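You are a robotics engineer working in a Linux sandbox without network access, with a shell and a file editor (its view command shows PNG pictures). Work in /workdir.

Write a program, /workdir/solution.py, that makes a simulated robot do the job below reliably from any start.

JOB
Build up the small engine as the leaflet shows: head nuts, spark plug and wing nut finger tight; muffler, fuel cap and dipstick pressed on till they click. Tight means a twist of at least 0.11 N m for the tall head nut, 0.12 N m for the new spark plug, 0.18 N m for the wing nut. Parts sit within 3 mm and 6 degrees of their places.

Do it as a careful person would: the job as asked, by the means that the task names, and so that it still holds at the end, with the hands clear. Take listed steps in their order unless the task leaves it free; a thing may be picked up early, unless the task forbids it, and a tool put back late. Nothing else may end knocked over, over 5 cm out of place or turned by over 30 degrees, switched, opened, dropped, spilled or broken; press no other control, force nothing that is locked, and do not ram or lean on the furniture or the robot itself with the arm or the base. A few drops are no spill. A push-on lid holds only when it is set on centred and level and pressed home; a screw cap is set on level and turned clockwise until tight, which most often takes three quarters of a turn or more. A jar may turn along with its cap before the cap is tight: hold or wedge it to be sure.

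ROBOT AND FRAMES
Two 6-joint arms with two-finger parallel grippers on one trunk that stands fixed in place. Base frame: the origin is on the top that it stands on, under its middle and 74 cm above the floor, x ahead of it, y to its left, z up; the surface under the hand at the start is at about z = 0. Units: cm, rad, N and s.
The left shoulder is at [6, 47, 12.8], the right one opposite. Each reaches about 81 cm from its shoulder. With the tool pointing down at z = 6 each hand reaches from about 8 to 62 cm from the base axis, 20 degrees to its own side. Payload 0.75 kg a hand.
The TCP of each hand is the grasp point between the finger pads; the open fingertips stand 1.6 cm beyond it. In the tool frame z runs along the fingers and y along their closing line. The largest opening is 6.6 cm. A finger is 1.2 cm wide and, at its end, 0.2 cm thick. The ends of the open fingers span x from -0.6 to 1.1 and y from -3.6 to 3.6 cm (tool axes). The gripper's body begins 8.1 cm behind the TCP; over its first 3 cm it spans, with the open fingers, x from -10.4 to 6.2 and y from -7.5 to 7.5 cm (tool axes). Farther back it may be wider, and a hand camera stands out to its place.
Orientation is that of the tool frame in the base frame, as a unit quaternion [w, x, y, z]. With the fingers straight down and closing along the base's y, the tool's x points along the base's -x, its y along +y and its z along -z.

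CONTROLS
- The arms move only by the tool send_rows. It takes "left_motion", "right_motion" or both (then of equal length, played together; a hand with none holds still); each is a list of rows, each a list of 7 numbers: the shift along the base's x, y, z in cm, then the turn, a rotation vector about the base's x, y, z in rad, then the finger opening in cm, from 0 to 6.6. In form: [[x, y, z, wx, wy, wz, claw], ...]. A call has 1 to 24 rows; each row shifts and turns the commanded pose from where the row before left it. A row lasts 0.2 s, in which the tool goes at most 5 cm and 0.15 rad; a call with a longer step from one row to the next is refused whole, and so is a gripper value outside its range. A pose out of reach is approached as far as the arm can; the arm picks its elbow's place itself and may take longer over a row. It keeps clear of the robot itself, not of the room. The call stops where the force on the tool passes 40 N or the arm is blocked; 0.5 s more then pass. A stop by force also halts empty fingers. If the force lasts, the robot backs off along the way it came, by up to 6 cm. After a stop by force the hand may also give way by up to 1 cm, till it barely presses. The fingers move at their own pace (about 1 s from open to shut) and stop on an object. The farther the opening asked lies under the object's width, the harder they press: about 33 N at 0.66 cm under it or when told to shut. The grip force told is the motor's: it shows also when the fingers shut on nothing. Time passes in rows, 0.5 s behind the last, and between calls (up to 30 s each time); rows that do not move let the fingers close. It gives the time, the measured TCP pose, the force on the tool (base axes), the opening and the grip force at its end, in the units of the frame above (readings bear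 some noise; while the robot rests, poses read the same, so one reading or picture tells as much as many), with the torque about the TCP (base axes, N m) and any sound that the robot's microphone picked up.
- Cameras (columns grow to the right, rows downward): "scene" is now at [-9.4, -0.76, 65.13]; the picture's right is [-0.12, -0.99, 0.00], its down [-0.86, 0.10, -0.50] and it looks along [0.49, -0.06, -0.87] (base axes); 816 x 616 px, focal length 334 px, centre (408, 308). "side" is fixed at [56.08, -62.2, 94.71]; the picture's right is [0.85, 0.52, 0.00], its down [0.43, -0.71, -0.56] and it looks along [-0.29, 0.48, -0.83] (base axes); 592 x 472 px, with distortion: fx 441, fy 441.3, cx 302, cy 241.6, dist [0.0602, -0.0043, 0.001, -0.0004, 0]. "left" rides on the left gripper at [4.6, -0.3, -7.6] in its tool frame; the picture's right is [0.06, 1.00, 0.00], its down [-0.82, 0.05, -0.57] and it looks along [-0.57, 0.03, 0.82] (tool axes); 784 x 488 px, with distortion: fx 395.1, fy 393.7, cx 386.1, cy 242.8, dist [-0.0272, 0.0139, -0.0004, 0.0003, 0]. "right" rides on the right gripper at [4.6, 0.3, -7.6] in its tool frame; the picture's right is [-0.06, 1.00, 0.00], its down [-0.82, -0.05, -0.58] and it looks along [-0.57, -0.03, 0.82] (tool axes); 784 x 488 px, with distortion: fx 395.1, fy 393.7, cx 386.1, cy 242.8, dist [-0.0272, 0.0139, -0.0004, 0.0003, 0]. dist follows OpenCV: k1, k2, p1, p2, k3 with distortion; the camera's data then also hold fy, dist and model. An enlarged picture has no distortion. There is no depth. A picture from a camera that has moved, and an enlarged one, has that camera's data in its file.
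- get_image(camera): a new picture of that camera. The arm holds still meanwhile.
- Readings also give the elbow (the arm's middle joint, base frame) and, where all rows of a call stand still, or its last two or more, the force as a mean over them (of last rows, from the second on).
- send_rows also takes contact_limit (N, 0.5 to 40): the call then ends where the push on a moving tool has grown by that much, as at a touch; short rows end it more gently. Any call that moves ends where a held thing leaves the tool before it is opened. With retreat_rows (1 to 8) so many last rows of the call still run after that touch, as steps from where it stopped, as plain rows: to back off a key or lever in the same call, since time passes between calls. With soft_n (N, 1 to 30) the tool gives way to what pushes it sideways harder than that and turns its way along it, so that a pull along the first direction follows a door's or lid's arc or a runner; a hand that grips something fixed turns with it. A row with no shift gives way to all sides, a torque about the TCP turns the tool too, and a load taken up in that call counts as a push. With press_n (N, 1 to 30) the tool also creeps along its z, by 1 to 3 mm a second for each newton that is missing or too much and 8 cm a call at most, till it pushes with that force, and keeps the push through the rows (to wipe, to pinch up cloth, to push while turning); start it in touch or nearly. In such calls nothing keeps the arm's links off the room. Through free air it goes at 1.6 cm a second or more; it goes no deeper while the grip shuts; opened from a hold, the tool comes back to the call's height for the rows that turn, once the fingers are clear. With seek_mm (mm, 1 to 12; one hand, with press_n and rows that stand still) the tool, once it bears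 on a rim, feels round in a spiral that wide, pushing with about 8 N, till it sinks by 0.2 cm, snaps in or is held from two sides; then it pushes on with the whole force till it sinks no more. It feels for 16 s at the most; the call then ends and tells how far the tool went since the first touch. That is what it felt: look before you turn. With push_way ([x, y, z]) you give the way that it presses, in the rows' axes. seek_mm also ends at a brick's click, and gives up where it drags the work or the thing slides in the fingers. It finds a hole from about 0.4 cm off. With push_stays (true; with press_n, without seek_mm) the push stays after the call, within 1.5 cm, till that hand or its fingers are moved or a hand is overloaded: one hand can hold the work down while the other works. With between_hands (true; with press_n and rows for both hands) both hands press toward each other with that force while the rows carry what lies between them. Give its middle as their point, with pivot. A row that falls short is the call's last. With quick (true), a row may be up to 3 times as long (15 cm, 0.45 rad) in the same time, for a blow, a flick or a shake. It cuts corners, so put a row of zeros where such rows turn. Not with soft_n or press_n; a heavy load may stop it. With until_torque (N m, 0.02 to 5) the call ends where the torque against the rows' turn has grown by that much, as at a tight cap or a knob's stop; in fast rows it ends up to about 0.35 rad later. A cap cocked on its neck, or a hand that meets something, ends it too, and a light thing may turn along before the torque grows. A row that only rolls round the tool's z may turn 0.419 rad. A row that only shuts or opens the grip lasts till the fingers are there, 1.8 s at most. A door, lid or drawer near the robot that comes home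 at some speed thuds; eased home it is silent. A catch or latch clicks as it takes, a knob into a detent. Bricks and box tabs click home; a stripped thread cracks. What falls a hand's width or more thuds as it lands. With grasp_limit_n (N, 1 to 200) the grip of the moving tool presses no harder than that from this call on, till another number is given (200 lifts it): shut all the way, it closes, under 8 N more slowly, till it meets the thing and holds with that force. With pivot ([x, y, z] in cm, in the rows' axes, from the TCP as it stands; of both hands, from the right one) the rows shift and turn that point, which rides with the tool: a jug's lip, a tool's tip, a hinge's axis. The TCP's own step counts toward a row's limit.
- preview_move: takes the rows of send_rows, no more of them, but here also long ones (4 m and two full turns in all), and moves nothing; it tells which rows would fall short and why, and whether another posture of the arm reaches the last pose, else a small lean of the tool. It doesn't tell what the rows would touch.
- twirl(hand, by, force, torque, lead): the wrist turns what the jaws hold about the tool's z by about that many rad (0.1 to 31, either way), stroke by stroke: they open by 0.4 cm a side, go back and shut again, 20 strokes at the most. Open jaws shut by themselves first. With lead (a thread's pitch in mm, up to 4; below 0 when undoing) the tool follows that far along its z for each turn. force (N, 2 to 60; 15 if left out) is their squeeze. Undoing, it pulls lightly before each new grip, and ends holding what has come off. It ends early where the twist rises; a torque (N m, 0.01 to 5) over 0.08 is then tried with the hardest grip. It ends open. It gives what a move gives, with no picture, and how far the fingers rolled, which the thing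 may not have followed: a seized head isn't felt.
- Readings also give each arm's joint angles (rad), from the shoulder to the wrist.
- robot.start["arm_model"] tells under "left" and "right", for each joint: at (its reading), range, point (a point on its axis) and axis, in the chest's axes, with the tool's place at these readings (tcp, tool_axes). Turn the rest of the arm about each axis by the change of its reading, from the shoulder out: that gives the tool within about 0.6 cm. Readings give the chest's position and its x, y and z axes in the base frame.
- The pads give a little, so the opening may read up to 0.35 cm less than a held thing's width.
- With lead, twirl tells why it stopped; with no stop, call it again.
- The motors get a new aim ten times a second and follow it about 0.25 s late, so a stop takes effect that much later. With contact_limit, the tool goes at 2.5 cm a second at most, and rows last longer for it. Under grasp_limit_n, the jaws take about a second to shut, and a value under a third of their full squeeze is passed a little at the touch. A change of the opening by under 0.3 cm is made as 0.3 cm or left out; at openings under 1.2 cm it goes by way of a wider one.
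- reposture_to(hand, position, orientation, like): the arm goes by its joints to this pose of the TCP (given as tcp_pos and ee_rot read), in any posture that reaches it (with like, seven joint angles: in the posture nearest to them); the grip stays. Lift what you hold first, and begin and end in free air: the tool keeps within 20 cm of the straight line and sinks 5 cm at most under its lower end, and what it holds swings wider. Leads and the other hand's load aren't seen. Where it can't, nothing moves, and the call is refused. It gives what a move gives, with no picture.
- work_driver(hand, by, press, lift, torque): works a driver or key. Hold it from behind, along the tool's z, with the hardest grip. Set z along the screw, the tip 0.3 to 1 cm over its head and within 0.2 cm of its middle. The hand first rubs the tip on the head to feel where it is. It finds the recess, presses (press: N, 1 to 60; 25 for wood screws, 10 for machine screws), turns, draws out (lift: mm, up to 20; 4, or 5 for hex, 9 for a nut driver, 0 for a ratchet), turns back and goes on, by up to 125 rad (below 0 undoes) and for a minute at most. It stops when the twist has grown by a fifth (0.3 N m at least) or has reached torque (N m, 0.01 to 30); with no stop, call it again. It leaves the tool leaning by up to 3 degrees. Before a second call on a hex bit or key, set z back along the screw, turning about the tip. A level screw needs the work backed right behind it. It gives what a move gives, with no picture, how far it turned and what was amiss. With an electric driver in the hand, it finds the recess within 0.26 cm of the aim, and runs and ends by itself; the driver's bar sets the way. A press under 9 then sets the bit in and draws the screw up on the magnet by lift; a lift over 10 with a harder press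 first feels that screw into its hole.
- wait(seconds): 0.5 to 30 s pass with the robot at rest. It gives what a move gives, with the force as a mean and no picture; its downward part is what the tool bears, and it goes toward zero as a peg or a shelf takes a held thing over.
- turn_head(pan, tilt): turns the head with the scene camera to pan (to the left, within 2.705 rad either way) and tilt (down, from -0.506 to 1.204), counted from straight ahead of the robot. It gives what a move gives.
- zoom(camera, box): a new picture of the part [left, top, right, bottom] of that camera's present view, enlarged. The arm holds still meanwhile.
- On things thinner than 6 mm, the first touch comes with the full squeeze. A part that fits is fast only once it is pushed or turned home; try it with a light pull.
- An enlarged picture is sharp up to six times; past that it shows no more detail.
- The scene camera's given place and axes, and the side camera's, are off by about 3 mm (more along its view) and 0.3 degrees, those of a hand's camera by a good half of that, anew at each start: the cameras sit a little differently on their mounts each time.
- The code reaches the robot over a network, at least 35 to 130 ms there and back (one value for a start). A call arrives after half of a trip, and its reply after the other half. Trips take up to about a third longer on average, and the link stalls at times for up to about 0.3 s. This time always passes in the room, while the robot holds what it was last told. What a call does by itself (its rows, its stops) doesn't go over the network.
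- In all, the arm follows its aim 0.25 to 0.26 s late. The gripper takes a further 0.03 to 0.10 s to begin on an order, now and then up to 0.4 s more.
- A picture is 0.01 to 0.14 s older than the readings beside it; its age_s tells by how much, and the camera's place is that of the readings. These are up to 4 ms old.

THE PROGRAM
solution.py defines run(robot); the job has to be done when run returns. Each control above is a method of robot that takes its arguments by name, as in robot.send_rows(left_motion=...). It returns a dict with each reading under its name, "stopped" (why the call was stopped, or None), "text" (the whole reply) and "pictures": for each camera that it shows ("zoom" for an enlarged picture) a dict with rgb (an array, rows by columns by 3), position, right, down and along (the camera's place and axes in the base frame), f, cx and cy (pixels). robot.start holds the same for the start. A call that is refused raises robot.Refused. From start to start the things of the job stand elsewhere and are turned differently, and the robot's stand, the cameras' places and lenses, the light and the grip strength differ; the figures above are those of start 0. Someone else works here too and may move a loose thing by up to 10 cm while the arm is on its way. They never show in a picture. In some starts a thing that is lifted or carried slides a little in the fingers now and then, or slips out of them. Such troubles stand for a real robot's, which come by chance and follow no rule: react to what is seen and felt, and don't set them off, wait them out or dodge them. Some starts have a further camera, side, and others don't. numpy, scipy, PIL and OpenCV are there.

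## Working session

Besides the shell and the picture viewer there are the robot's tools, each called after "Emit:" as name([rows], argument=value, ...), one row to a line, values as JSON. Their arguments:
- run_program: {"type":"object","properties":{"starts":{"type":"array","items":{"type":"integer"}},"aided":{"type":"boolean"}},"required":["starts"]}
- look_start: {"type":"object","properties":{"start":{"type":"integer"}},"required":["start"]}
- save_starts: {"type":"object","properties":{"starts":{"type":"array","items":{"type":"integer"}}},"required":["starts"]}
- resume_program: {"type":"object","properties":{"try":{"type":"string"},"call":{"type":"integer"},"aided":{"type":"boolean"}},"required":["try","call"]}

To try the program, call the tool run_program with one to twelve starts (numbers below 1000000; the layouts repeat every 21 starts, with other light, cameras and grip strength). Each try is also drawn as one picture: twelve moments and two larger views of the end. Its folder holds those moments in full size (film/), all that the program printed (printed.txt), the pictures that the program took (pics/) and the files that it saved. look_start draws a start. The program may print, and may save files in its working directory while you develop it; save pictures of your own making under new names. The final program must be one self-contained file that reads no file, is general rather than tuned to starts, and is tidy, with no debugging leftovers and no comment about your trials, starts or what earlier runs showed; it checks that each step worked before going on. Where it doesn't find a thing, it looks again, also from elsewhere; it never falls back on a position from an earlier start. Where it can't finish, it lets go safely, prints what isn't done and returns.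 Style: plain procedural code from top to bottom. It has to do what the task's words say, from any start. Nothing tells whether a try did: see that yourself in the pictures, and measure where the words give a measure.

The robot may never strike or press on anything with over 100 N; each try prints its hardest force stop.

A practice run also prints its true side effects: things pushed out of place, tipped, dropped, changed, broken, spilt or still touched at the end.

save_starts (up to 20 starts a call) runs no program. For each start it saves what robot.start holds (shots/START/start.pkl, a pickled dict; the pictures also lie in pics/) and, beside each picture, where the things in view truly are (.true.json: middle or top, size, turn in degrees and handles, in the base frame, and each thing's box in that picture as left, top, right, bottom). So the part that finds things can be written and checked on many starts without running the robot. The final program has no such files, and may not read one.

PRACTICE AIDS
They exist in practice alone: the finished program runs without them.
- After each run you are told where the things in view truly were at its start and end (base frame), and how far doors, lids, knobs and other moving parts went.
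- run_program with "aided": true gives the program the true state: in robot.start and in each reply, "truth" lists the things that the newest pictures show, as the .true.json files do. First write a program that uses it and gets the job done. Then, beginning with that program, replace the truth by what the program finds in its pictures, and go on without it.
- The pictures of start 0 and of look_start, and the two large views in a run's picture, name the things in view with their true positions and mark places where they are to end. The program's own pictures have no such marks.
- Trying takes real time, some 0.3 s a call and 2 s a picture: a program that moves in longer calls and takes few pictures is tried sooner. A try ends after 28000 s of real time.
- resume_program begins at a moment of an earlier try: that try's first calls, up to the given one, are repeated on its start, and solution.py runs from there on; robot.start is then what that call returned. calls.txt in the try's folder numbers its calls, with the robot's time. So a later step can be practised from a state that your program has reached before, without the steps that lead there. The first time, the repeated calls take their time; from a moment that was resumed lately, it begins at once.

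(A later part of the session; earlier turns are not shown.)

```bash
cd /workdir; cat src/g_world.py src/j_start.py src/l_survey.py
```

```text
# ---------------------------------------------------------------- what is known of the robot and the room

class Trouble(Exception):
    """Something didn't go as planned."""


def ask(control, **arguments):
    reply = getattr(world.robot, control)(**arguments)
    if 'time_s' in reply:
        world.reading = reply
    return reply


def read_tool(hand):
    return pose(world.reading[hand + '_tcp_pos'], Rotation.from_quat(np.roll(world.reading[hand + '_ee_rot'], -1)).as_matrix())


def read_joints(hand, read):
    return backward(hand, shifted(read, stand_error(hand)))


def joints_now(hand):
    return read_joints(hand, read_tool(hand)) + joint_errors(hand)


def tool_now(hand):
    return forward(hand, joints_now(hand))


def width_now(hand):
    return world.reading[hand + '_gripper_width']


def engine_pose(errors):
    return pose(errors[:3], about_z(errors[3]))


def camera_pose(camera, read, errors):
    """Where a camera truly is when its pose reads so."""
    errors = errors[FIRST_ERROR[camera]:]
    if camera in HANDS:
        mount = world.arms[camera].mount
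        tool = forward(camera, read_joints(camera, read @ inverse(mount)) + errors[:6])
        read, errors = shifted(tool, errors[6:9] - stand_error(camera)) @ mount, errors[9:]
    return read @ pose(errors[:3], turn(errors[3:6]))


def sighting_misfit(sighting, errors):
    expected = inverse(camera_pose(sighting.camera, sighting.read, errors)) @ engine_pose(errors)
    change = inverse(sighting.seen) @ expected
    return sighting.weight @ np.r_[place(change, UP * DECK) - UP * DECK, turn_vector(change[:3, :3])]


def calibrate():
    """Finds the errors of the readings that best explain all sightings of the engine."""
    for _ in range(2):
        normal, pull = np.diag(ERROR_SPREADS ** -2), -world.errors / ERROR_SPREADS ** 2
        for sighting in world.sightings:
            first = FIRST_ERROR[sighting.camera]
            used = np.r_[:4, first:first + (15 if sighting.camera in HANDS else 6)]
            misfit = sighting_misfit(sighting, world.errors)
            if sighting.rates is None or len(world.sightings) < 12:
                sighting.rates = np.array([(sighting_misfit(sighting, world.errors + 1e-5 * step) - misfit) / 1e-5
                                           for step in np.eye(len(pull))[used]])
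            trust = 1 / (1 + sighting.settled * (misfit @ misfit) / 30)
            normal[np.ix_(used, used)] += trust * sighting.rates @ sighting.rates.T
            pull[used] -= trust * sighting.rates @ misfit
        world.errors = world.errors + np.linalg.solve(normal, pull)
    world.engine = engine_pose(world.errors)


def things(without=()):
    """The name and pose of everything that stands about or is held."""
    found = [('engine', world.engine), *world.furniture.items()]
    for part in world.parts:
        if part.frame is not None and not any(part is left_out for left_out in without):
            found.append((part.name, tool_now(part.hand) @ part.in_hand if part.hand else part.frame))
    return found


def lens_view(camera, frame):
    """What a camera would show from a pose, without the picture."""
    return SimpleNamespace(**{**vars(world.lenses[camera]), 'frame': frame, 'hulls': [], 'things': []})


def hide_behind_robot(view, camera, postures):
    """Tells a view what of the robot stands in its way; of a camera's own arm, only the fingers do."""
    pieces = [(corners, 0.3) for corners in POST_CORNERS[1:]]
    for hand, joints in postures.items():
        elbow, wrist, tool = arm_links(hand, joints)
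        corners = [place(tool, piece) for piece in hand_pieces(width_now(hand))]
        corners += [link_corners(elbow, wrist, 3.2), link_corners(SHOULDER[hand], elbow, 4.5)]
        pieces += [(piece, 0.12) for piece in corners[:6]] if hand == camera else [(piece, 0.3) for piece in corners]
    view.hulls = [hull_planes(corners, margin) for corners, margin in pieces if shows_in(view, corners)]
    return view


def look(camera, at=None, half=12.0):
    """A new view, enlarged round a point if one is given."""
    if at is None:
        picture = ask('get_image', camera=camera)['pictures'][camera]
    else:
        whole = lens_view(camera, tool_now(camera) @ world.arms[camera].mount if camera in HANDS else world.lenses[camera].frame)
        size = whole.size / np.clip(whole.size[1] / (2 * half * pixels_per_cm(whole, at)), 1.2, 6)
        corner = np.clip(project(whole, at) - size / 2, 0, whole.size - size)
        picture = ask('zoom', camera=camera, box=[int(v) for v in (*corner, *(corner + size))])['pictures']['zoom']
    view = make_view(picture)
    view.camera, view.read = camera, view.frame
    view.frame = camera_pose(camera, view.read, world.errors)
    return hide_behind_robot(view, camera, {hand: joints_now(hand) for hand in HANDS})


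def hide_behind(views, without=(), engine=True):
    """Tells the views which things may stand in the way of the one sought."""
    for view in views:
        view.things = [(bulk_of(name), frame) for name, frame in things(without)[not engine:]
                       if shows_in(view, box_corners(shape_of(name), frame))]
    return views


def fit_engine(view, reach):
    """The engine as a view shows it, if it does; it may be so far from where it is thought to be."""
    hide_behind([view], engine=False)
    free = freedom(place(world.engine, UP * DECK), [0.6 * reach] * 3, [reach * (0.025 if view.camera in HANDS else 0.008)] * 3)
    starts = [turned(world.engine, view.frame[:3, 2] * angle, free.pivot) for angle in np.arange(-int(reach / 2), int(reach / 2) + 1) * 0.04]
    result = search(shape_of('engine'), starts, [view], free, reach) if reach > 0.5 else \
        fit(shape_of('engine'), world.engine, [view], free, [0.3, 0.2, 0.15, 0.1, 0.07, 0.05])
    return result if result.score > 0.38 and result.count > 120 else None


def sight_engine(view, reach=0.25):
    """Learns from a view of the engine, and gives the engine's pose as that view shows it."""
    result = fit_engine(view, reach)
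    if result is None:
        return None
    spread = np.kron(np.eye(2), result.frame[:3, :3].T) @ result.free.twists
    doubt = spread @ np.linalg.inv(result.information - 0.999 * np.eye(6)) @ spread.T + np.diag([0.02] * 3 + [0.1 * DEG] * 3) ** 2
    seen = inverse(view.frame) @ result.frame
    world.sightings.append(SimpleNamespace(camera=view.camera, read=view.read, seen=seen, rates=None, settled=reach <= 0.5,
                                           weight=np.linalg.cholesky(np.linalg.inv(doubt)).T))
    calibrate()
    view.frame = camera_pose(view.camera, view.read, world.errors)
    return view.frame @ seen


# ---------------------------------------------------------------- getting to know the engine and the arms

def begin(robot):
    world.robot, world.reading = robot, robot.start
    world.errors, world.sightings = np.zeros(len(ERROR_SPREADS)), []
    world.furniture, world.parts, world.ruled_out, world.tried = {}, [], [], []
    world.lenses = {hand: make_view(robot.start['pictures'][hand]) for hand in HANDS}
    world.arms = {hand: SimpleNamespace(aim=None, bias=np.zeros(6), opening=6.6, mount=inverse(read_tool(hand)) @ world.lenses[hand].frame)
                  for hand in HANDS}
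    world.engine = pose((30, 0, 0))
    for hand in HANDS:
        retake(hand)


def find_engine():
    for hand in HANDS:
        park(hand)
    for pan in (0.0, 0.25, -0.25):
        ask('turn_head', pan=pan, tilt=0.98)
        view = world.lenses['scene'] = look('scene')
        starts = [pose((32, 40 * pan, 0), about_z(yaw)) for yaw in np.arange(-24, 25, 8) * DEG]
        result = search(shape_of('engine'), starts, [view], freedom((32, 40 * pan, 10), [6, 6, 0.2], [0.003, 0.003, 0.1]), 14, 5, 1200)
        if result.score > 0.4:
            world.errors[:4] = *result.frame[:2, 3], 0, heading(result.frame[:3, 0])
            world.engine = engine_pose(world.errors)
            if sight_engine(look('scene', place(world.engine, UP * 12), 15), 1.0) is not None:
                return
    raise Trouble('the engine is not to be seen')


def viewing_pose(hand, point, distance, swing, lean, roll):
    """The tool's pose that shows a point above the fingertips; swing and roll count from the arm's own side."""
    side = heading(point - SHOULDER[hand])
    rotation = about_z(side + swing) @ about_y(np.pi - lean) @ about_z(roll)
    return pose(point, rotation) @ pose((1.5 + 0.12 * distance, 0, -distance))


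def calibrate_arm(hand):
    """Looks at the engine from several sides, which shows how far the arm's readings are off."""
    park(other(hand))
    side, sighted = 1 if hand == 'left' else -1, 0
    for distance, swing, lean, roll in ((14, 0, 30, 0), (11, 45, 35, -20), (9, 0, 12, 75), (9, -40, 45, 20), (9, 0, 15, -70),
                                        (12, 20, 55, 0), (16, -20, 25, 30)):
        joints = backward(hand, viewing_pose(hand, place(world.engine, UP * DECK), distance, *np.array([swing * side, lean, roll * side]) * DEG))
        if sighted < 5 and in_range(joints):
            travel(hand, joints)
            sighted += sight_engine(look(hand), (6, 3, 1.5, 1, 0.8)[sighted]) is not None
    if sighted < 3:
        raise Trouble(f'the {hand} hand does not see the engine')
    park(hand, watching=True)
    sight_engine(look(hand, place(world.engine, UP * DECK), 12), 1.5)


# ---------------------------------------------------------------- finding the things on the table

CELL = 0.2


def steep_pixels(view):
    image = level_image(view, 0)
    return np.uint8(norm(np.dstack([cv2.Sobel(image, -1, 1, 0), cv2.Sobel(image, -1, 0, 1)]), axis=-1) > 0.6)


def table_corners(view):
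    """The near right and the far left corner of the top in reach; its sides show as long straight edges."""
    x, y = np.mgrid[-1:75:0.5, -70:70:0.5]
    grid = np.dstack([x, y, 0 * x])
    seen = unhidden(hide_behind([view])[0], grid.reshape(-1, 3), 0.5).reshape(x.shape)
    steep = seen * sample(cv2.dilate(steep_pixels(view), np.ones((3, 3))), project(view, grid))
    xs, ys = (values[steep.sum(axis) > 0.7 * seen.sum(axis).clip(40)] for values, axis in ((x[:, 0], 1), (y[0], 0)))
    return np.array([[-1, ys[ys < -40].max(initial=-70) + 0.5], [xs[xs > 55].min(initial=75) - 0.5, ys[ys > 40].min(initial=70) - 0.5]])


def on_table(view, pixels):
    lens = [[view.focal[0], 0, view.centre[0]], [0, view.focal[1], view.centre[1]], [0, 0, 1]]
    rays = cv2.undistortPoints(pixels[:, None].astype(float), np.array(lens), view.dist)[:, 0]
    rays = np.c_[rays, np.ones(len(rays))] @ view.frame[:3, :3].T
    return view.frame[:3, 3] + rays * (view.frame[2, 3] / np.maximum(-rays[:, 2:], 1e-3))


def blobs_in(view):
    """Clusters of sharp edges that no known thing accounts for, each as points on the table."""
    low, high = world.table
    points = on_table(view, np.vstack([np.argwhere(steep_pixels(view))[:, ::-1], (0, 0)]))[:, :2]
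    cells = np.unique(((points[((points > low) & (points < high)).all(1)] - low) / CELL).astype(int), axis=0)
    points = np.c_[low + (cells + 0.5) * CELL, np.zeros(len(cells))]
    seen = unhidden(hide_behind([view])[0], points, 0.5)
    marks = np.zeros(((high - low) / CELL + 1).astype(int), np.uint8)
    marks[tuple(cells[seen].T)] = 1
    labels = cv2.connectedComponents(cv2.dilate(marks, np.ones((4, 4))))[1][tuple(cells.T)] * seen
    blobs = [points[labels == label] for label in np.unique(labels[seen])]
    return sorted((blob for blob in blobs if len(blob) > 7), key=lambda blob: -len(blob))


def circle_round(blob):
    centre = (blob.min(0) + blob.max(0)) / 2
    return centre, norm(blob - centre, axis=1).max()


def resting_poses(name, view, point):
    """The ways in which a thing could rest so that its middle is seen at a point of the table."""
    shape, eye, poses = shape_of(name), view.frame[:3, 3], []
    folds, rests = (KINDS[name].folds, KINDS[name].rests) if name in KINDS else (2, [0])
    for lean in rests:
        period = 2 * np.pi if lean % 180 else 2 * np.pi / folds if folds else 0.01
        for yaw in period * spread(period * shape.size, 0.45, 1, 48):
            frame = shifted(resting_pose(name, np.zeros(2), lean, yaw), UP * STAND_TOP * (name == 'gasket'))
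            poses.append(shifted(frame, (point + (eye - point) * middle_of(name, frame)[2] / eye[2]) * [1, 1, 0]))
    return poses


def tint_match(name, frame, view):
    """How well a thing's colour against the table's is that of its kind, from 0 to 1."""
    shape, colours = shape_of(name), []
    inside = np.argwhere(shape.grid < 0) * shape.step + shape.low
    around = middle_of(name, frame) * [1, 1, 0] + np.c_[polygon(shape.size + 2.5, 60), np.zeros(60)]
    for points in (place(frame, inside[::1 + len(inside) // 300]), around):
        points = points[unhidden(view, points) | (np.arange(len(points)) == 0)]
        colours.append(np.median(sample(level_image(view, 1), project(view, points) / 2), 0))
    (red, green, blue), (bright, ruddy) = colours[0] - colours[1], TINTS[name]
    return np.exp(-0.5 * (((red + green + blue) / 3 - bright) / 0.45) ** 2 -
                  0.5 * ((red - (green + blue) / 2 - ruddy) / (0.15 + 0.25 * ruddy)) ** 2)


def missing():
    names = [name for name, _ in things()]
    return [name for name in TINTS if names.count(name) < (len(KINDS[name].seats) if name in KINDS else 1)]


def look_in_rack(rack, view):
    """Finds the parts that stand in the rack's holes."""
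    for name in sorted(set(missing()) & set(RACK_FEET)):
        hide_behind([view])
        starts = [rack @ pose((0, hole, RACK_FEET[name])) for hole in RACK_HOLES]
        result = max((search(shape_of(name), twins(name, start), [view], resting_freedom(name, start, 0.3), 0.5) for start in starts),
                     key=lambda found: found.score)
        if result.score > 0.4:
            world.parts.append(new_part(name, result.frame))


def identify(blob, view):
    """Fits the missing things to a blob and notes the one that matches, if any."""
    (point, radius), eye, best = circle_round(blob), view.frame[:3, 3], (0.38, None, None)
    for name in missing():
        shape = shape_of(name)
        if 0.3 < shape.size / radius < 2.2 and not any(name == wrong and norm((spot - point)[:2]) < 3 for wrong, spot in world.ruled_out):
            starts, reach = resting_poses(name, view, point), max(abs(radius - shape.size), 1.0) + 0.3
            result = search(shape, starts, [view], resting_freedom(name, starts[-1], reach, 0.04), reach, 3, 500)
            if result.score > 0.42 and result.count > 0.6 * len(own_edges(shape, result.frame, eye, 500)):
                covered = hidden_by_shape(bulk_of(name), result.frame, blob, eye, 0.3).mean()
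                best = max(best, (result.score * covered ** 0.5 * tint_match(name, result.frame, view), name, result.frame), key=lambda option: option[0])
    _, name, frame = best
    if name == 'rack':
        world.furniture['rack'] = frame
        look_in_rack(frame, view)
    elif name:
        world.parts.append(new_part(name, frame))
    if name == 'gasket':
        world.furniture['stand'] = shifted(frame, -UP * STAND_TOP)
    return name is not None


def find_with(camera):
    """Looks for what is missing; gives the view and the middles of the blobs that stay unexplained."""
    whole, unexplained = look(camera), []
    for rough in blobs_in(whole):
        point, radius = circle_round(rough)
        if missing() and unhidden(hide_behind([whole])[0], rough, 0.5).sum() > 7:
            view, found = look(camera, point, max(radius + 3, 7)), True
            while found:
                found = False
                for blob in blobs_in(view):
                    centre = circle_round(blob)[0]
                    if not found and norm(blob - point, axis=1).min() < radius + 0.5 and all(norm(centre - spot) > 0.7 for spot in unexplained):
                        found = identify(blob, view)
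                        unexplained += [centre] * (not found and len(blob) > 30)
    return hide_behind([whole])[0], unexplained


def well_shown(view, spots, farthest):
    pixels = project(view, spots)
    shown = (np.abs(pixels / view.size - 0.5) < 0.43).all(1) & (norm(spots - view.frame[:3, 3], axis=1) < farthest)
    shown[shown] = unhidden(view, spots[shown] + UP * 0.8, 1.2)
    return shown


def best_lookout(spots, weights):
    """The hand and the posture that show most of some spots on the table."""
    best, order = (0, None, None), np.searchsorted(np.cumsum(weights), spread(12, 1) * weights.sum())
    for hand, target, swing, lean in product(HANDS, spots[np.unique(order)], (-0.7, 0, 0.7), (0.15, 0.6)):
        joints = backward(hand, viewing_pose(hand, target, 20, swing, lean, 0))
        if posture_cost(joints) < 1 and path_room(hand, joints[None])[0] > 2:
            view = lens_view(hand, forward(hand, joints) @ world.arms[hand].mount)
            gain = weights @ well_shown(hide_behind([hide_behind_robot(view, hand, {hand: joints})])[0], spots, 45)
            best = max(best, (gain, hand, joints), key=lambda option: option[0])
    return best[1:]


def find_leaflet():
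    """The leaflet stands in the arms' way, and its pictures aren't to be taken for parts."""
    view, results = hide_behind([look('scene')])[0], []
    for y in range(-45, 46, 15):
        starts = [pose((50, y, 0), about_z(yaw * DEG)) for yaw in range(-20, 21, 5)]
        results.append(search(shape_of('leaflet'), starts, [view], freedom((55, y, 10), [6, 6, 0.1], [0.002, 0.002, 0.1]), 10, 3, 600))
    best = max(results, key=lambda result: result.score * (result.count > 100))
    if best.score > 0.42:
        world.furniture['leaflet'] = best.frame
    world.table = table_corners(view)


def survey():
    """Finds all loose things anew: with the head camera, then with the hands' where that one can't see."""
    world.parts = [part for part in world.parts if part.seated]
    for hand in HANDS:
        park(hand)
    if 'gasket' in missing():
        world.furniture.pop('stand', None)
    if 'rack' in world.furniture:
        look_in_rack(world.furniture['rack'], look('scene', world.furniture['rack'][:3, 3] + UP * 5, 12))
    (x0, y0), (x1, y1) = world.table
    spots = np.mgrid[x0:x1:1.5, y0:y1:1.5, :1].reshape(3, -1).T
    spots = spots[room_around(spots[:, None] + UP * 0.3, 0.0, things(), False) > 0.7]
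    view, unexplained = find_with('scene')
    weights = np.where(well_shown(view, spots, 130), 0.02, 1.0)
    for spot in unexplained:
        weights[norm(spots - spot, axis=1) < 2] = 4
    for _ in range(10):
        hand, joints = best_lookout(spots, weights) if missing() else (None, None)
        if hand is None:
            break
        park(other(hand))
        world.arms[hand].opening = 6.6
        travel(hand, joints)
        weights[well_shown(find_with(hand)[0], spots, 45)] *= 0.1
```

```bash
cd /workdir; cat src/c_solids.py src/d_robot_shape.py src/e_vision.py
```

```text
# ---------------------------------------------------------------- solids

def lathe(outline, at=(0, 0), axis=UP, hollow=False, edges=True):
    """A turned solid; its outline of (radius, height) runs from the foot outward, up and back."""
    return SimpleNamespace(outline=np.array(outline, float), span=None, frame=along(axis, (*at, 0)[:3]),
                           hollow=hollow, edges=edges)


def rod(radius, low, high, at=(0, 0), **more):
    return lathe([(0, low), (radius, low), (radius, high), (0, high)], at, **more)


def pipe(radius, start, end, **more):
    way = np.subtract(end, start)
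    return rod(radius, 0, norm(way), start, axis=way, **more)


def ring(radius, height, at=(0, 0)):
    """No more than a circular edge."""
    return lathe([(radius, height), (radius + 1e-3, height)], at)


def prism(outline, low, high, frame=np.eye(4), hollow=False, edges=True):
    return SimpleNamespace(outline=np.array(outline, float), span=(low, high), frame=frame,
                           hollow=hollow, edges=edges)


def polygon(radius, corners, centre=(0, 0), phase=0.0):
    angles = phase + np.arange(corners) * 2 * np.pi / corners
    return np.c_[np.cos(angles), np.sin(angles)] * radius + centre


def oblong(x0, x1, y0, y1, radius=0.0):
    corners = [(x1 - radius, y1 - radius), (x0 + radius, y1 - radius),
               (x0 + radius, y0 + radius), (x1 - radius, y0 + radius)]
    arc = np.linspace(0, np.pi / 2, 6 if radius else 1)
    return np.array([(x + radius * np.cos(k * np.pi / 2 + a), y + radius * np.sin(k * np.pi / 2 + a))
                     for k, (x, y) in enumerate(corners) for a in arc])


def outline_distance(outline, u, v, skip_axis):
    """Signed distance of plane points from a closed outline."""
    nearest, inside = np.full(u.shape, 1e6, np.float32), np.zeros(u.shape, bool)
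    for (u0, v0), (u1, v1) in zip(outline.tolist(), np.roll(outline, -1, 0).tolist()):
        du, dv = u1 - u0, v1 - v0
        if dv:
            inside ^= ((v0 > v) != (v1 > v)) & (u < u0 + (v - v0) * du / dv)
        if not (skip_axis and u0 == u1 == 0):
            share = np.clip(((u - u0) * du + (v - v0) * dv) / (du * du + dv * dv + 1e-12), 0, 1)
            nearest = np.minimum(nearest, (u - u0 - share * du) ** 2 + (v - v0 - share * dv) ** 2)
    return np.where(inside, -1, 1) * np.sqrt(nearest)


def solid_distance(solid, points):
    x, y, z = np.moveaxis(place(inverse(solid.frame), points).astype(np.float32), -1, 0)
    if solid.span is None:
        return outline_distance(solid.outline, np.hypot(x, y), z, True)
    side = outline_distance(solid.outline, x, y, False)
    end = np.maximum(solid.span[0] - z, z - solid.span[1])
    return np.minimum(np.maximum(side, end), 0) + np.hypot(np.maximum(side, 0), np.maximum(end, 0))


def solid_box(solid):
    low, high = solid.outline.min(0), solid.outline.max(0)
    spans = [(-high[0], high[0])] * 2 + [(low[1], high[1])] if solid.span is None else \
        [*zip(low, high), solid.span]
    corners = place(solid.frame, list(product(*spans)))
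    return corners.min(0), corners.max(0)


def spread(length, pitch, least=1, most=40):
    count = int(np.clip(round(length / pitch), least, most))
    return (np.arange(count) + 0.5) / count


def solid_edges(solid, pitch):
    """Samples of a solid's creases (point, tangent) and of the lines that may become its contour."""
    creases, flanks = [np.zeros((0, 6))], [np.zeros((0, 16))]
    frame, outline = solid.frame, solid.outline
    ways = np.roll(outline, -1, 0) - outline
    for corner, way, before in zip(outline[len(outline) < 3:], ways, np.roll(ways, 1, 0)):
        sharp = unit(way) @ unit(before) < np.cos(25 * DEG)
        lines = []
        if solid.span is not None:
            lines = [(np.r_[corner, z], np.r_[way, 0]) for z in solid.span]
            lines += [(np.r_[corner, solid.span[0]], UP * np.ptp(solid.span))] * bool(sharp)
        else:
            if sharp and corner[0] > 0:
                angles = 2 * np.pi * spread(2 * np.pi * corner[0], pitch, 12, 48)
                ring = np.c_[np.cos(angles), np.sin(angles), 0 * angles]
                creases.append(np.c_[place(frame, ring * corner[0] + UP * corner[1]),
                                     np.cross(UP, ring) @ frame[:3, :3].T])
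            if abs(way[1]) > 0.05 and corner[0] + way[0] / 2 > 0:
                flanks += [np.r_[frame[:3, 3], frame[:3, :3].T.ravel(), corner + share * way,
                                 way[0] / way[1], side][None]
                           for share in spread(norm(way), pitch) for side in (-1, 1)]
        for start, line in lines:
            points = start + spread(norm(line), pitch)[:, None] * line
            creases.append(np.c_[place(frame, points), np.tile(frame[:3, :3] @ unit(line), (len(points), 1))])
    return np.vstack(creases), np.vstack(flanks)


def contour(flanks, eye):
    """Where the turned flanks are grazed by the view from the eye."""
    origin, axes = flanks[:, :3], flanks[:, 3:12].reshape(-1, 3, 3)
    radius, height, slope, side = flanks[:, 12:].T
    x, y, z = np.einsum('nij,nj->in', axes, eye - origin)
    cosine = (radius + slope * (z - height)) / np.maximum(np.hypot(x, y), 1e-6)
    angle = np.arctan2(y, x) + side * np.arccos(np.clip(cosine, -1, 1))
    outward = axes[:, 0] * np.cos(angle)[:, None] + axes[:, 1] * np.sin(angle)[:, None]
    points = origin + outward * radius[:, None] + axes[:, 2] * height[:, None]
    return np.c_[points, unit(outward * slope[:, None] + axes[:, 2])], np.abs(cosine) < 0.98


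def build(solids, pitch, step, margin):
    """A shape: a grid of signed distances from the solids, and the samples of their edges."""
    boxes = [solid_box(solid) for solid in solids]
    low = np.min([box[0] for box in boxes], 0) - margin
    high = np.max([box[1] for box in boxes], 0) + margin
    grid = np.full(np.ceil((high - low) / step).astype(int) + 1, margin, np.float32)
    for solid, box in zip(solids, boxes):
        if len(solid.outline) < 3:
            continue
        first = np.floor((box[0] - margin - low) / step + 1e-6).astype(int)
        last = np.minimum(np.ceil((box[1] + margin - low) / step).astype(int) + 1, grid.shape)
        for x in range(first[0], last[0], 16):
            block = np.s_[x:min(x + 16, last[0]), first[1]:last[1], first[2]:last[2]]
            distance = solid_distance(solid, np.moveaxis(np.mgrid[block], 0, -1) * step + low)
            grid[block] = np.maximum(grid[block], -distance) if solid.hollow else \
                np.minimum(grid[block], distance)
    samples = [solid_edges(solid, pitch) for solid in solids if solid.edges] or [(np.zeros((0, 6)), np.zeros((0, 16)))]
    grid = np.round(grid.clip(-margin, margin) * 127 / margin).astype(np.int8)
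    return SimpleNamespace(grid=grid, low=low, high=high, step=step, margin=margin, solids=solids,
                           middle=(low + high) / 2, size=norm(high - low - 2 * margin) / 2,
                           creases=np.vstack([s[0] for s in samples]), flanks=np.vstack([s[1] for s in samples]))


def box_corners(shape, frame):
    return place(frame, list(product(*zip(shape.low, shape.high))))


def distance_to(shape, points):
    """Signed distance of points (in the shape's frame) from it, at most the shape's margin."""
    cells = (points.reshape(-1, 3) - shape.low) / shape.step
    result = np.full(len(cells), shape.margin, np.float32)
    near = ((cells >= 0) & (cells <= np.array(shape.grid.shape) - 1)).all(1)
    result[near] = map_coordinates(shape.grid, cells[near].T, np.float32, order=1) * shape.margin / 127
    return result.reshape(points.shape[:-1])


# ---------------------------------------------------------------- the hand's shape (tool frame)

TIP = 1.6
FINGER_SECTIONS = [  # z, x from, x to, inner y, outer y, when shut
    (1.65, -0.55, 0.55, 0.0, 0.2), (-0.2, -1.0, 1.0, 0.05, 0.95), (-3.7, -2.0, 1.95, 0.4, 2.35),
    (-4.6, -2.3, 2.75, 0.45, 2.5), (-5.8, -2.6, 2.75, 0.45, 2.55), (-8.2, -2.0, 2.0, 0.45, 2.55)]
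HAND_BLOCKS = [  # rail, motor, camera, bracket
    list(product((-2.0, 2.0), (-7.5, 7.5), (-8.0, -11.2))),
    list(product((-3.6, 2.9), (-2.4, 2.4), (-9.2, -21.0))),
    [(x, y, z) for x, z in ((5.0, -7.2), (6.2, -8.7), (4.8, -9.7), (2.0, -9.3), (2.0, -8.4)) for y in (-1.3, 1.3)],
    [(x, y, z) for x, z in ((-9.6, -9.9), (-10.6, -12.6), (-6.6, -14.2), (-3.4, -13.4), (-3.4, -11.4))
     for y in (-2.8, 2.8)]]


def hand_pieces(opening):
    """The corners of the convex pieces that the hand is made of."""
    rings = [[(x, y + opening / 2, z) for x in (x0, x1) for y in (y0, y1)] for z, x0, x1, y0, y1 in FINGER_SECTIONS]
    finger = [np.vstack(rings[:2]), np.vstack(rings[1:3]), np.vstack(rings[2:])]
    return [piece * [1, side, 1] for piece in finger for side in (-1, 1)] + [np.array(b) for b in HAND_BLOCKS]


def hull_planes(corners, margin):
    return np.unique(ConvexHull(corners).equations.round(6), axis=0) - [0, 0, 0, margin]




def skin(corners, pitch):
    """Points all over a convex piece."""
    points = [corners]
    for triangle in corners[ConvexHull(corners).simplices]:
        count = int(np.ceil(norm(triangle - np.roll(triangle, 1, 0), axis=1).max() / pitch))
        points.append([(i, j, count - i - j) for i in range(count + 1) for j in range(count + 1 - i)] @ triangle / count)
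    points = np.vstack(points)
    return np.vstack([corners, points[np.unique(np.round(points / pitch), axis=0, return_index=True)[1]]])


@lru_cache(None)
def shut_hand():
    """Balls (x, y, z, radius) that cover the shut hand, and the side to which each moves as it opens."""
    pieces = zip(hand_pieces(0), np.repeat([0.35, 0.6, 1.2, 2.2, 2.2], 2), np.repeat([0, 0, 0.3, 1, 1], 2),
                 [-1, 1] * 3 + [0] * 4)
    return np.vstack([np.c_[points, np.tile([radius, side], (len(points), 1))]
                      for piece, pitch, radius, side in pieces for points in [skin(piece, pitch)]])


def hand_balls(opening):
    balls = shut_hand()
    return balls[:, :4] + np.outer(balls[:, 4], [0, opening / 2, 0, 0])


def link_corners(start, end, half):
    """A box round one of the arm's links."""
    return place(along(end - start, start), list(product((-half, half), (-half, half), (-half, norm(end - start) + half))))


POSTS = [((0, 0), 2.6, 70), ((0, 0), 5.5, 5)] + \
    [(SHOULDER[hand][:2], radius, top) for hand in HANDS for radius, top in ((10.2, 2.2), (7.0, 17))]
POST_CORNERS = [np.array([(*corner, z) for corner in polygon(radius + 0.3, 12, at) for z in (0, top)]) for at, radius, top in POSTS]
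# ---------------------------------------------------------------- fitting shapes to pictures

RAY_STEPS = np.cumsum(np.r_[np.linspace(0.07, 0.45, 40), np.linspace(0.5, 1.0, 40)])


def make_view(picture, frame=None):
    """A picture with its camera; hulls and things list what may stand in the way."""
    if frame is None:
        axes = np.array([picture['right'], picture['down'], picture['along']]).T
        frame = pose(picture['position'], Rotation.from_matrix(axes).as_matrix())
    return SimpleNamespace(rgb=picture['rgb'], frame=frame, levels={}, hulls=[], things=[],
                           focal=np.array([picture['f'], picture.get('fy', picture['f'])]),
                           centre=np.array([picture['cx'], picture['cy']]) - 0.5,
                           dist=np.array(picture.get('dist', np.zeros(5)), float),
                           size=np.array(picture['rgb'].shape[1::-1]))


def project(view, points):
    local = place(inverse(view.frame), points)
    depth = np.maximum(local[..., 2], 1e-3)
    x, y = local[..., 0] / depth, local[..., 1] / depth
    k1, k2, p1, p2, _ = view.dist
    r2 = np.minimum(x * x + y * y, 4.0)
    bend = 1 + k1 * r2 + k2 * r2 * r2
    return np.stack([x * bend + 2 * p1 * x * y + p2 * (r2 + 2 * x * x),
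                     y * bend + p1 * (r2 + 2 * y * y) + 2 * p2 * x * y], -1) * view.focal + view.centre


def in_picture(view, pixels):
    return ((pixels > 4) & (pixels < view.size - 5)).all(-1)


def shows_in(view, corners):
    """Whether something with these corners may reach into the picture."""
    pixels = project(view, corners)
    return place(inverse(view.frame), corners)[:, 2].max() > 0 and (pixels.max(0) > 0).all() and (pixels.min(0) < view.size).all()


def pixels_per_cm(view, point):
    return view.focal[0] / max(place(inverse(view.frame), point)[2], 1.0)


def level_image(view, level):
    """The logarithm of the picture, halved in size so many times."""
    if level not in view.levels:
        view.levels[level] = cv2.pyrDown(level_image(view, level - 1)) if level else \
            cv2.GaussianBlur(np.log(view.rgb.astype(np.float32) + 16), (0, 0), 0.7)
    return view.levels[level]


def sample(image, pixels):
    flat = pixels.reshape(len(pixels), -1, 2).astype(np.float32)
    values = cv2.remap(image, flat, None, cv2.INTER_LINEAR, borderMode=cv2.BORDER_REPLICATE)
    return values.reshape(pixels.shape[:-1] + image.shape[2:])


def hidden_by_shape(shape, frame, points, eye, margin=0.0):
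    points, eye = place(inverse(frame), points), place(inverse(frame), eye)
    ways = unit(eye - points)
    ahead = np.einsum('ij,ij->i', shape.middle - points, ways)
    near = norm(points + ways * np.maximum(ahead, 0)[:, None] - shape.middle, axis=1) < shape.size + margin
    if not near.any():
        return near
    start = np.maximum(ahead[near] - shape.size, 0)[:, None]
    steps = np.minimum(start + RAY_STEPS[RAY_STEPS < 2 * shape.size], norm(eye - points[near], axis=1)[:, None])
    rays = points[near, None] + ways[near, None] * steps[..., None]
    near[near] = distance_to(shape, rays).min(1) < margin - 0.2 * shape.step
    return near


def hidden_by_hull(planes, points, eye):
    height, rate = points @ planes[:, :3].T + planes[:, 3], (eye - points) @ planes[:, :3].T
    cut = -height / np.where(np.abs(rate) < 1e-9, 1e-9, rate)
    return np.where(rate < 0, cut, 0).max(1).clip(0) < np.where(rate >= 0, cut, 1).min(1).clip(max=1)


def unhidden(view, points, margin=0.0):
    """Which of the points the view shows."""
    eye = view.frame[:3, 3]
    seen = in_picture(view, project(view, points))
    for planes in view.hulls:
        seen[seen] = ~hidden_by_hull(planes - [0, 0, 0, margin], points[seen], eye)
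    for shape, frame in view.things:
        seen[seen] = ~hidden_by_shape(shape, frame, points[seen], eye, margin)
    return seen


def own_edges(shape, frame, eye, most):
    """Edge samples, in the shape's frame, that the shape itself doesn't hide."""
    eye = place(inverse(frame), eye)
    grazed, real = contour(shape.flanks, eye)
    edges = np.vstack([shape.creases, grazed[real]])
    edges = edges[np.abs(distance_to(shape, edges[:, :3])) < 0.6 * shape.step]
    edges = edges[norm(np.cross(edges[:, 3:], unit(eye - edges[:, :3])), axis=1) > 0.25]
    edges = edges[np.linspace(0, len(edges) - 1, min(len(edges), most)).astype(int)]
    return edges[~hidden_by_shape(shape, np.eye(4), edges[:, :3], eye)]


def visible_edges(shape, frame, view, most=2500):
    edges = own_edges(shape, frame, view.frame[:3, 3], most)
    return edges[unhidden(view, place(frame, edges[:, :3]))]


def edge_pixels(view, frame, edges):
    """Where edge samples fall in the picture, and their normals there."""
    pixels = project(view, place(frame, edges[:, :3]))
    tangents = unit(project(view, place(frame, edges[:, :3] + 0.01 * edges[:, 3:])) - pixels)
    return pixels, tangents[:, ::-1] * [-1, 1]


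def seek_edges(view, pixels, normals, reach):
    """The offset along each normal to the likeliest edge within reach, and how sure that edge is."""
    level = int(np.clip(np.log2(reach / 4), 0, 3))
    pitch = max(reach / 6, 0.5)
    count = int(np.ceil(reach / pitch)) + 2
    offsets = np.arange(-count, count + 1) * pitch
    line = (pixels[:, None] + normals[:, None] * offsets[:, None]) / 2 ** level
    aside = 1.2 * (normals[:, ::-1] * [-1, 1])[:, None]
    image = level_image(view, level)
    before, middle, after = (sample(image, line + k * aside) for k in (-1, 0, 1))
    profile = before + middle + after
    slope = norm(profile[:, 2:] - profile[:, :-2], axis=-1) / (6 * pitch / 2 ** level)
    askew = norm(after - before, axis=-1)[:, 2:-2] / 2.4
    left, peak, right = slope[:, :-2], slope[:, 1:-1], slope[:, 2:]
    sure = (peak > left) * (peak >= right) * peak ** 2 / (peak ** 2 + 6 * askew ** 2 + 0.035 ** 2)
    merit = sure * peak ** 0.3 * np.exp(-(offsets[2:-2] / reach) ** 2)
    best = np.arange(len(pixels)), merit.argmax(1)
    fine = (left - right)[best] / np.minimum(2 * (left - 2 * peak + right)[best], -1e-9)
    return offsets[2:-2][best[1]] + pitch * fine.clip(-0.5, 0.5), sure[best]


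def freedom(pivot, shifts, turns, axes=np.eye(3)):
    """How uncertain a pose is: the spreads along and about three axes through a pivot."""
    twists = np.zeros((6, 6))
    twists[:3, :3], twists[3:, 3:] = axes * shifts, axes * turns
    return SimpleNamespace(pivot=np.array(pivot, float), twists=twists)


def moved(frame, free, amounts):
    twist = free.twists @ amounts
    return shifted(turned(frame, twist[3:], free.pivot), twist[:3])


def edge_rates(view, points, normals, free):
    """How many pixels each point moves along its normal for each of the freedoms."""
    base = project(view, points)
    gradient = np.stack([((project(view, points + 1e-3 * axis) - base) * normals).sum(1) * 1e3
                         for axis in np.eye(3)], 1)
    return np.c_[gradient, np.cross(points - free.pivot, gradient)] @ free.twists


def fit(shape, start, views, free, reaches, amounts=None, most=2500):
    """Fits a shape's pose to the edges in some views; each reach (cm) gives a finer round."""
    amounts = np.zeros(6) if amounts is None else np.array(amounts, float)
    information, score, count = np.eye(6), 0.0, 0
    for stage, reach in enumerate(reaches):
        frame = moved(start, free, amounts)
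        if stage in (0, len(reaches) // 2):
            samples = [(view, visible_edges(shape, frame, view, most)) for view in views]
        rows = []
        for view, edges in samples:
            if len(edges) >= 8:
                points = place(frame, edges[:, :3])
                scale = pixels_per_cm(view, np.median(points, 0))
                span = max(reach * scale, 1.6)
                pixels, normals = edge_pixels(view, frame, edges)
                offsets, sure = seek_edges(view, pixels, normals, span)
                noise = np.hypot(0.3, 0.008 * scale) * np.sqrt(1 + len(edges) / 60) + 0.1 * span
                rows.append(np.c_[edge_rates(view, points, normals, free), offsets, sure,
                                  np.tile([span, noise, np.hypot(0.8, 0.025 * scale)], (len(edges), 1))])
        if not rows:
            break
        rows = np.vstack(rows)
        rates, (offsets, sure, span, noise, tolerance) = rows[:, :6], rows[:, 6:].T
        change = np.zeros(6)
        for width in (0.7, 0.5, 0.35, 0.3):
            weights = sure / (1 + ((offsets - rates @ change) / (width * span)) ** 2) ** 2 / noise ** 2
            information = np.eye(6) + (rates.T * weights) @ rates
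            change = np.linalg.solve(information, (rates.T * weights) @ offsets - amounts)
        amounts += change
        score = np.mean(sure * np.exp(-0.5 * ((offsets - rates @ change) / tolerance) ** 2))
        count = len(rows)
    return SimpleNamespace(frame=moved(start, free, amounts), amounts=amounts, score=score, count=count,
                           free=free, information=information)


def direction_image(view, level):
    """The doubled angle of the edges in the picture, as complex numbers of length one at most."""
    if ('direction', level) not in view.levels:
        image = level_image(view, level)
        gradient = (cv2.Sobel(image, -1, 1, 0) + 1j * cv2.Sobel(image, -1, 0, 1)) / 8
        doubled = (gradient ** 2).sum(-1) / ((np.abs(gradient) ** 2).sum(-1) + 0.05 ** 2)
        view.levels['direction', level] = cv2.GaussianBlur(
            np.dstack([doubled.real, doubled.imag]), (0, 0), 0.8).view(np.complex64)[..., 0]
    return view.levels['direction', level]


def slide_scores(view, pixels, normals, level, reach):
    """How well edge samples match the picture for each shift up to reach (pixels of that level)."""
    image = direction_image(view, level)
    cells = np.round(pixels / 2 ** level).astype(int)
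    low, high = cells.min(0) - reach, cells.max(0) + reach + 1
    patch = cv2.warpAffine(image[..., None].view(np.float32), np.c_[np.eye(2), -low], tuple(high - low),
                           flags=cv2.INTER_NEAREST)
    stencil = np.zeros((*(high - low - 2 * reach)[::-1], 2), np.float32)
    doubled = (normals @ [1, 1j]) ** 2
    np.add.at(stencil, tuple((cells - low - reach).T[::-1]), np.c_[doubled.real, doubled.imag])
    return cv2.matchTemplate(patch, stencil, cv2.TM_CCORR) / len(pixels)


def best_shifts(scores, level, count):
    """The highest peaks of slide_scores, as (score, shift in pixels)."""
    rows, columns = np.nonzero(scores == cv2.dilate(scores, np.ones((3, 3))))
    order = np.argsort(-scores[rows, columns])[:count]
    return [(scores[rows[k], columns[k]], (np.array([columns[k], rows[k]]) - len(scores) // 2) * 2 ** level)
            for k in order]


def amounts_for_shift(view, point, free, shift):
    """The least unlikely change of pose that moves a point by a shift in the picture."""
    rates = edge_rates(view, np.array([point, point]), np.eye(2), free)
    return rates.T @ np.linalg.solve(rates @ rates.T + np.eye(2), shift)


def search(shape, starts, views, free, reach, tries=3, most=2500):
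    """Fits a shape that may be up to reach (cm) off one of some starting poses."""
    grain, guesses = np.clip(shape.size / 30, 0.04, 0.16), []
    for view in views:
        scale, peaks = pixels_per_cm(view, place(starts[0], shape.middle)), []
        level = int(np.clip(round(np.log2(grain * scale)), 0, 3))
        for start in starts:
            edges = visible_edges(shape, start, view, min(most, 1200))
            if len(edges) >= 8:
                scores = slide_scores(view, *edge_pixels(view, start, edges), level, int(reach * scale / 2 ** level) + 1)
                peaks += [(score, start, shift) for score, shift in best_shifts(scores, level, tries)]
        peaks = sorted(peaks, key=lambda peak: -peak[0])[:tries]
        guesses += [(start, amounts_for_shift(view, place(start, shape.middle), free, shift))
                    for score, start, shift in peaks if score >= 0.65 * peaks[0][0]]
    reaches = (grain * np.array([4, 3, 2, 1.4, 1, 0.7, 0.5])).clip(0.04)
    fits = [fit(shape, start, views, free, reaches, amounts, most) for start, amounts in guesses or [(starts[0], None)]]
    return max(fits, key=lambda result: result.score - 0.002 * result.amounts @ result.amounts)
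```

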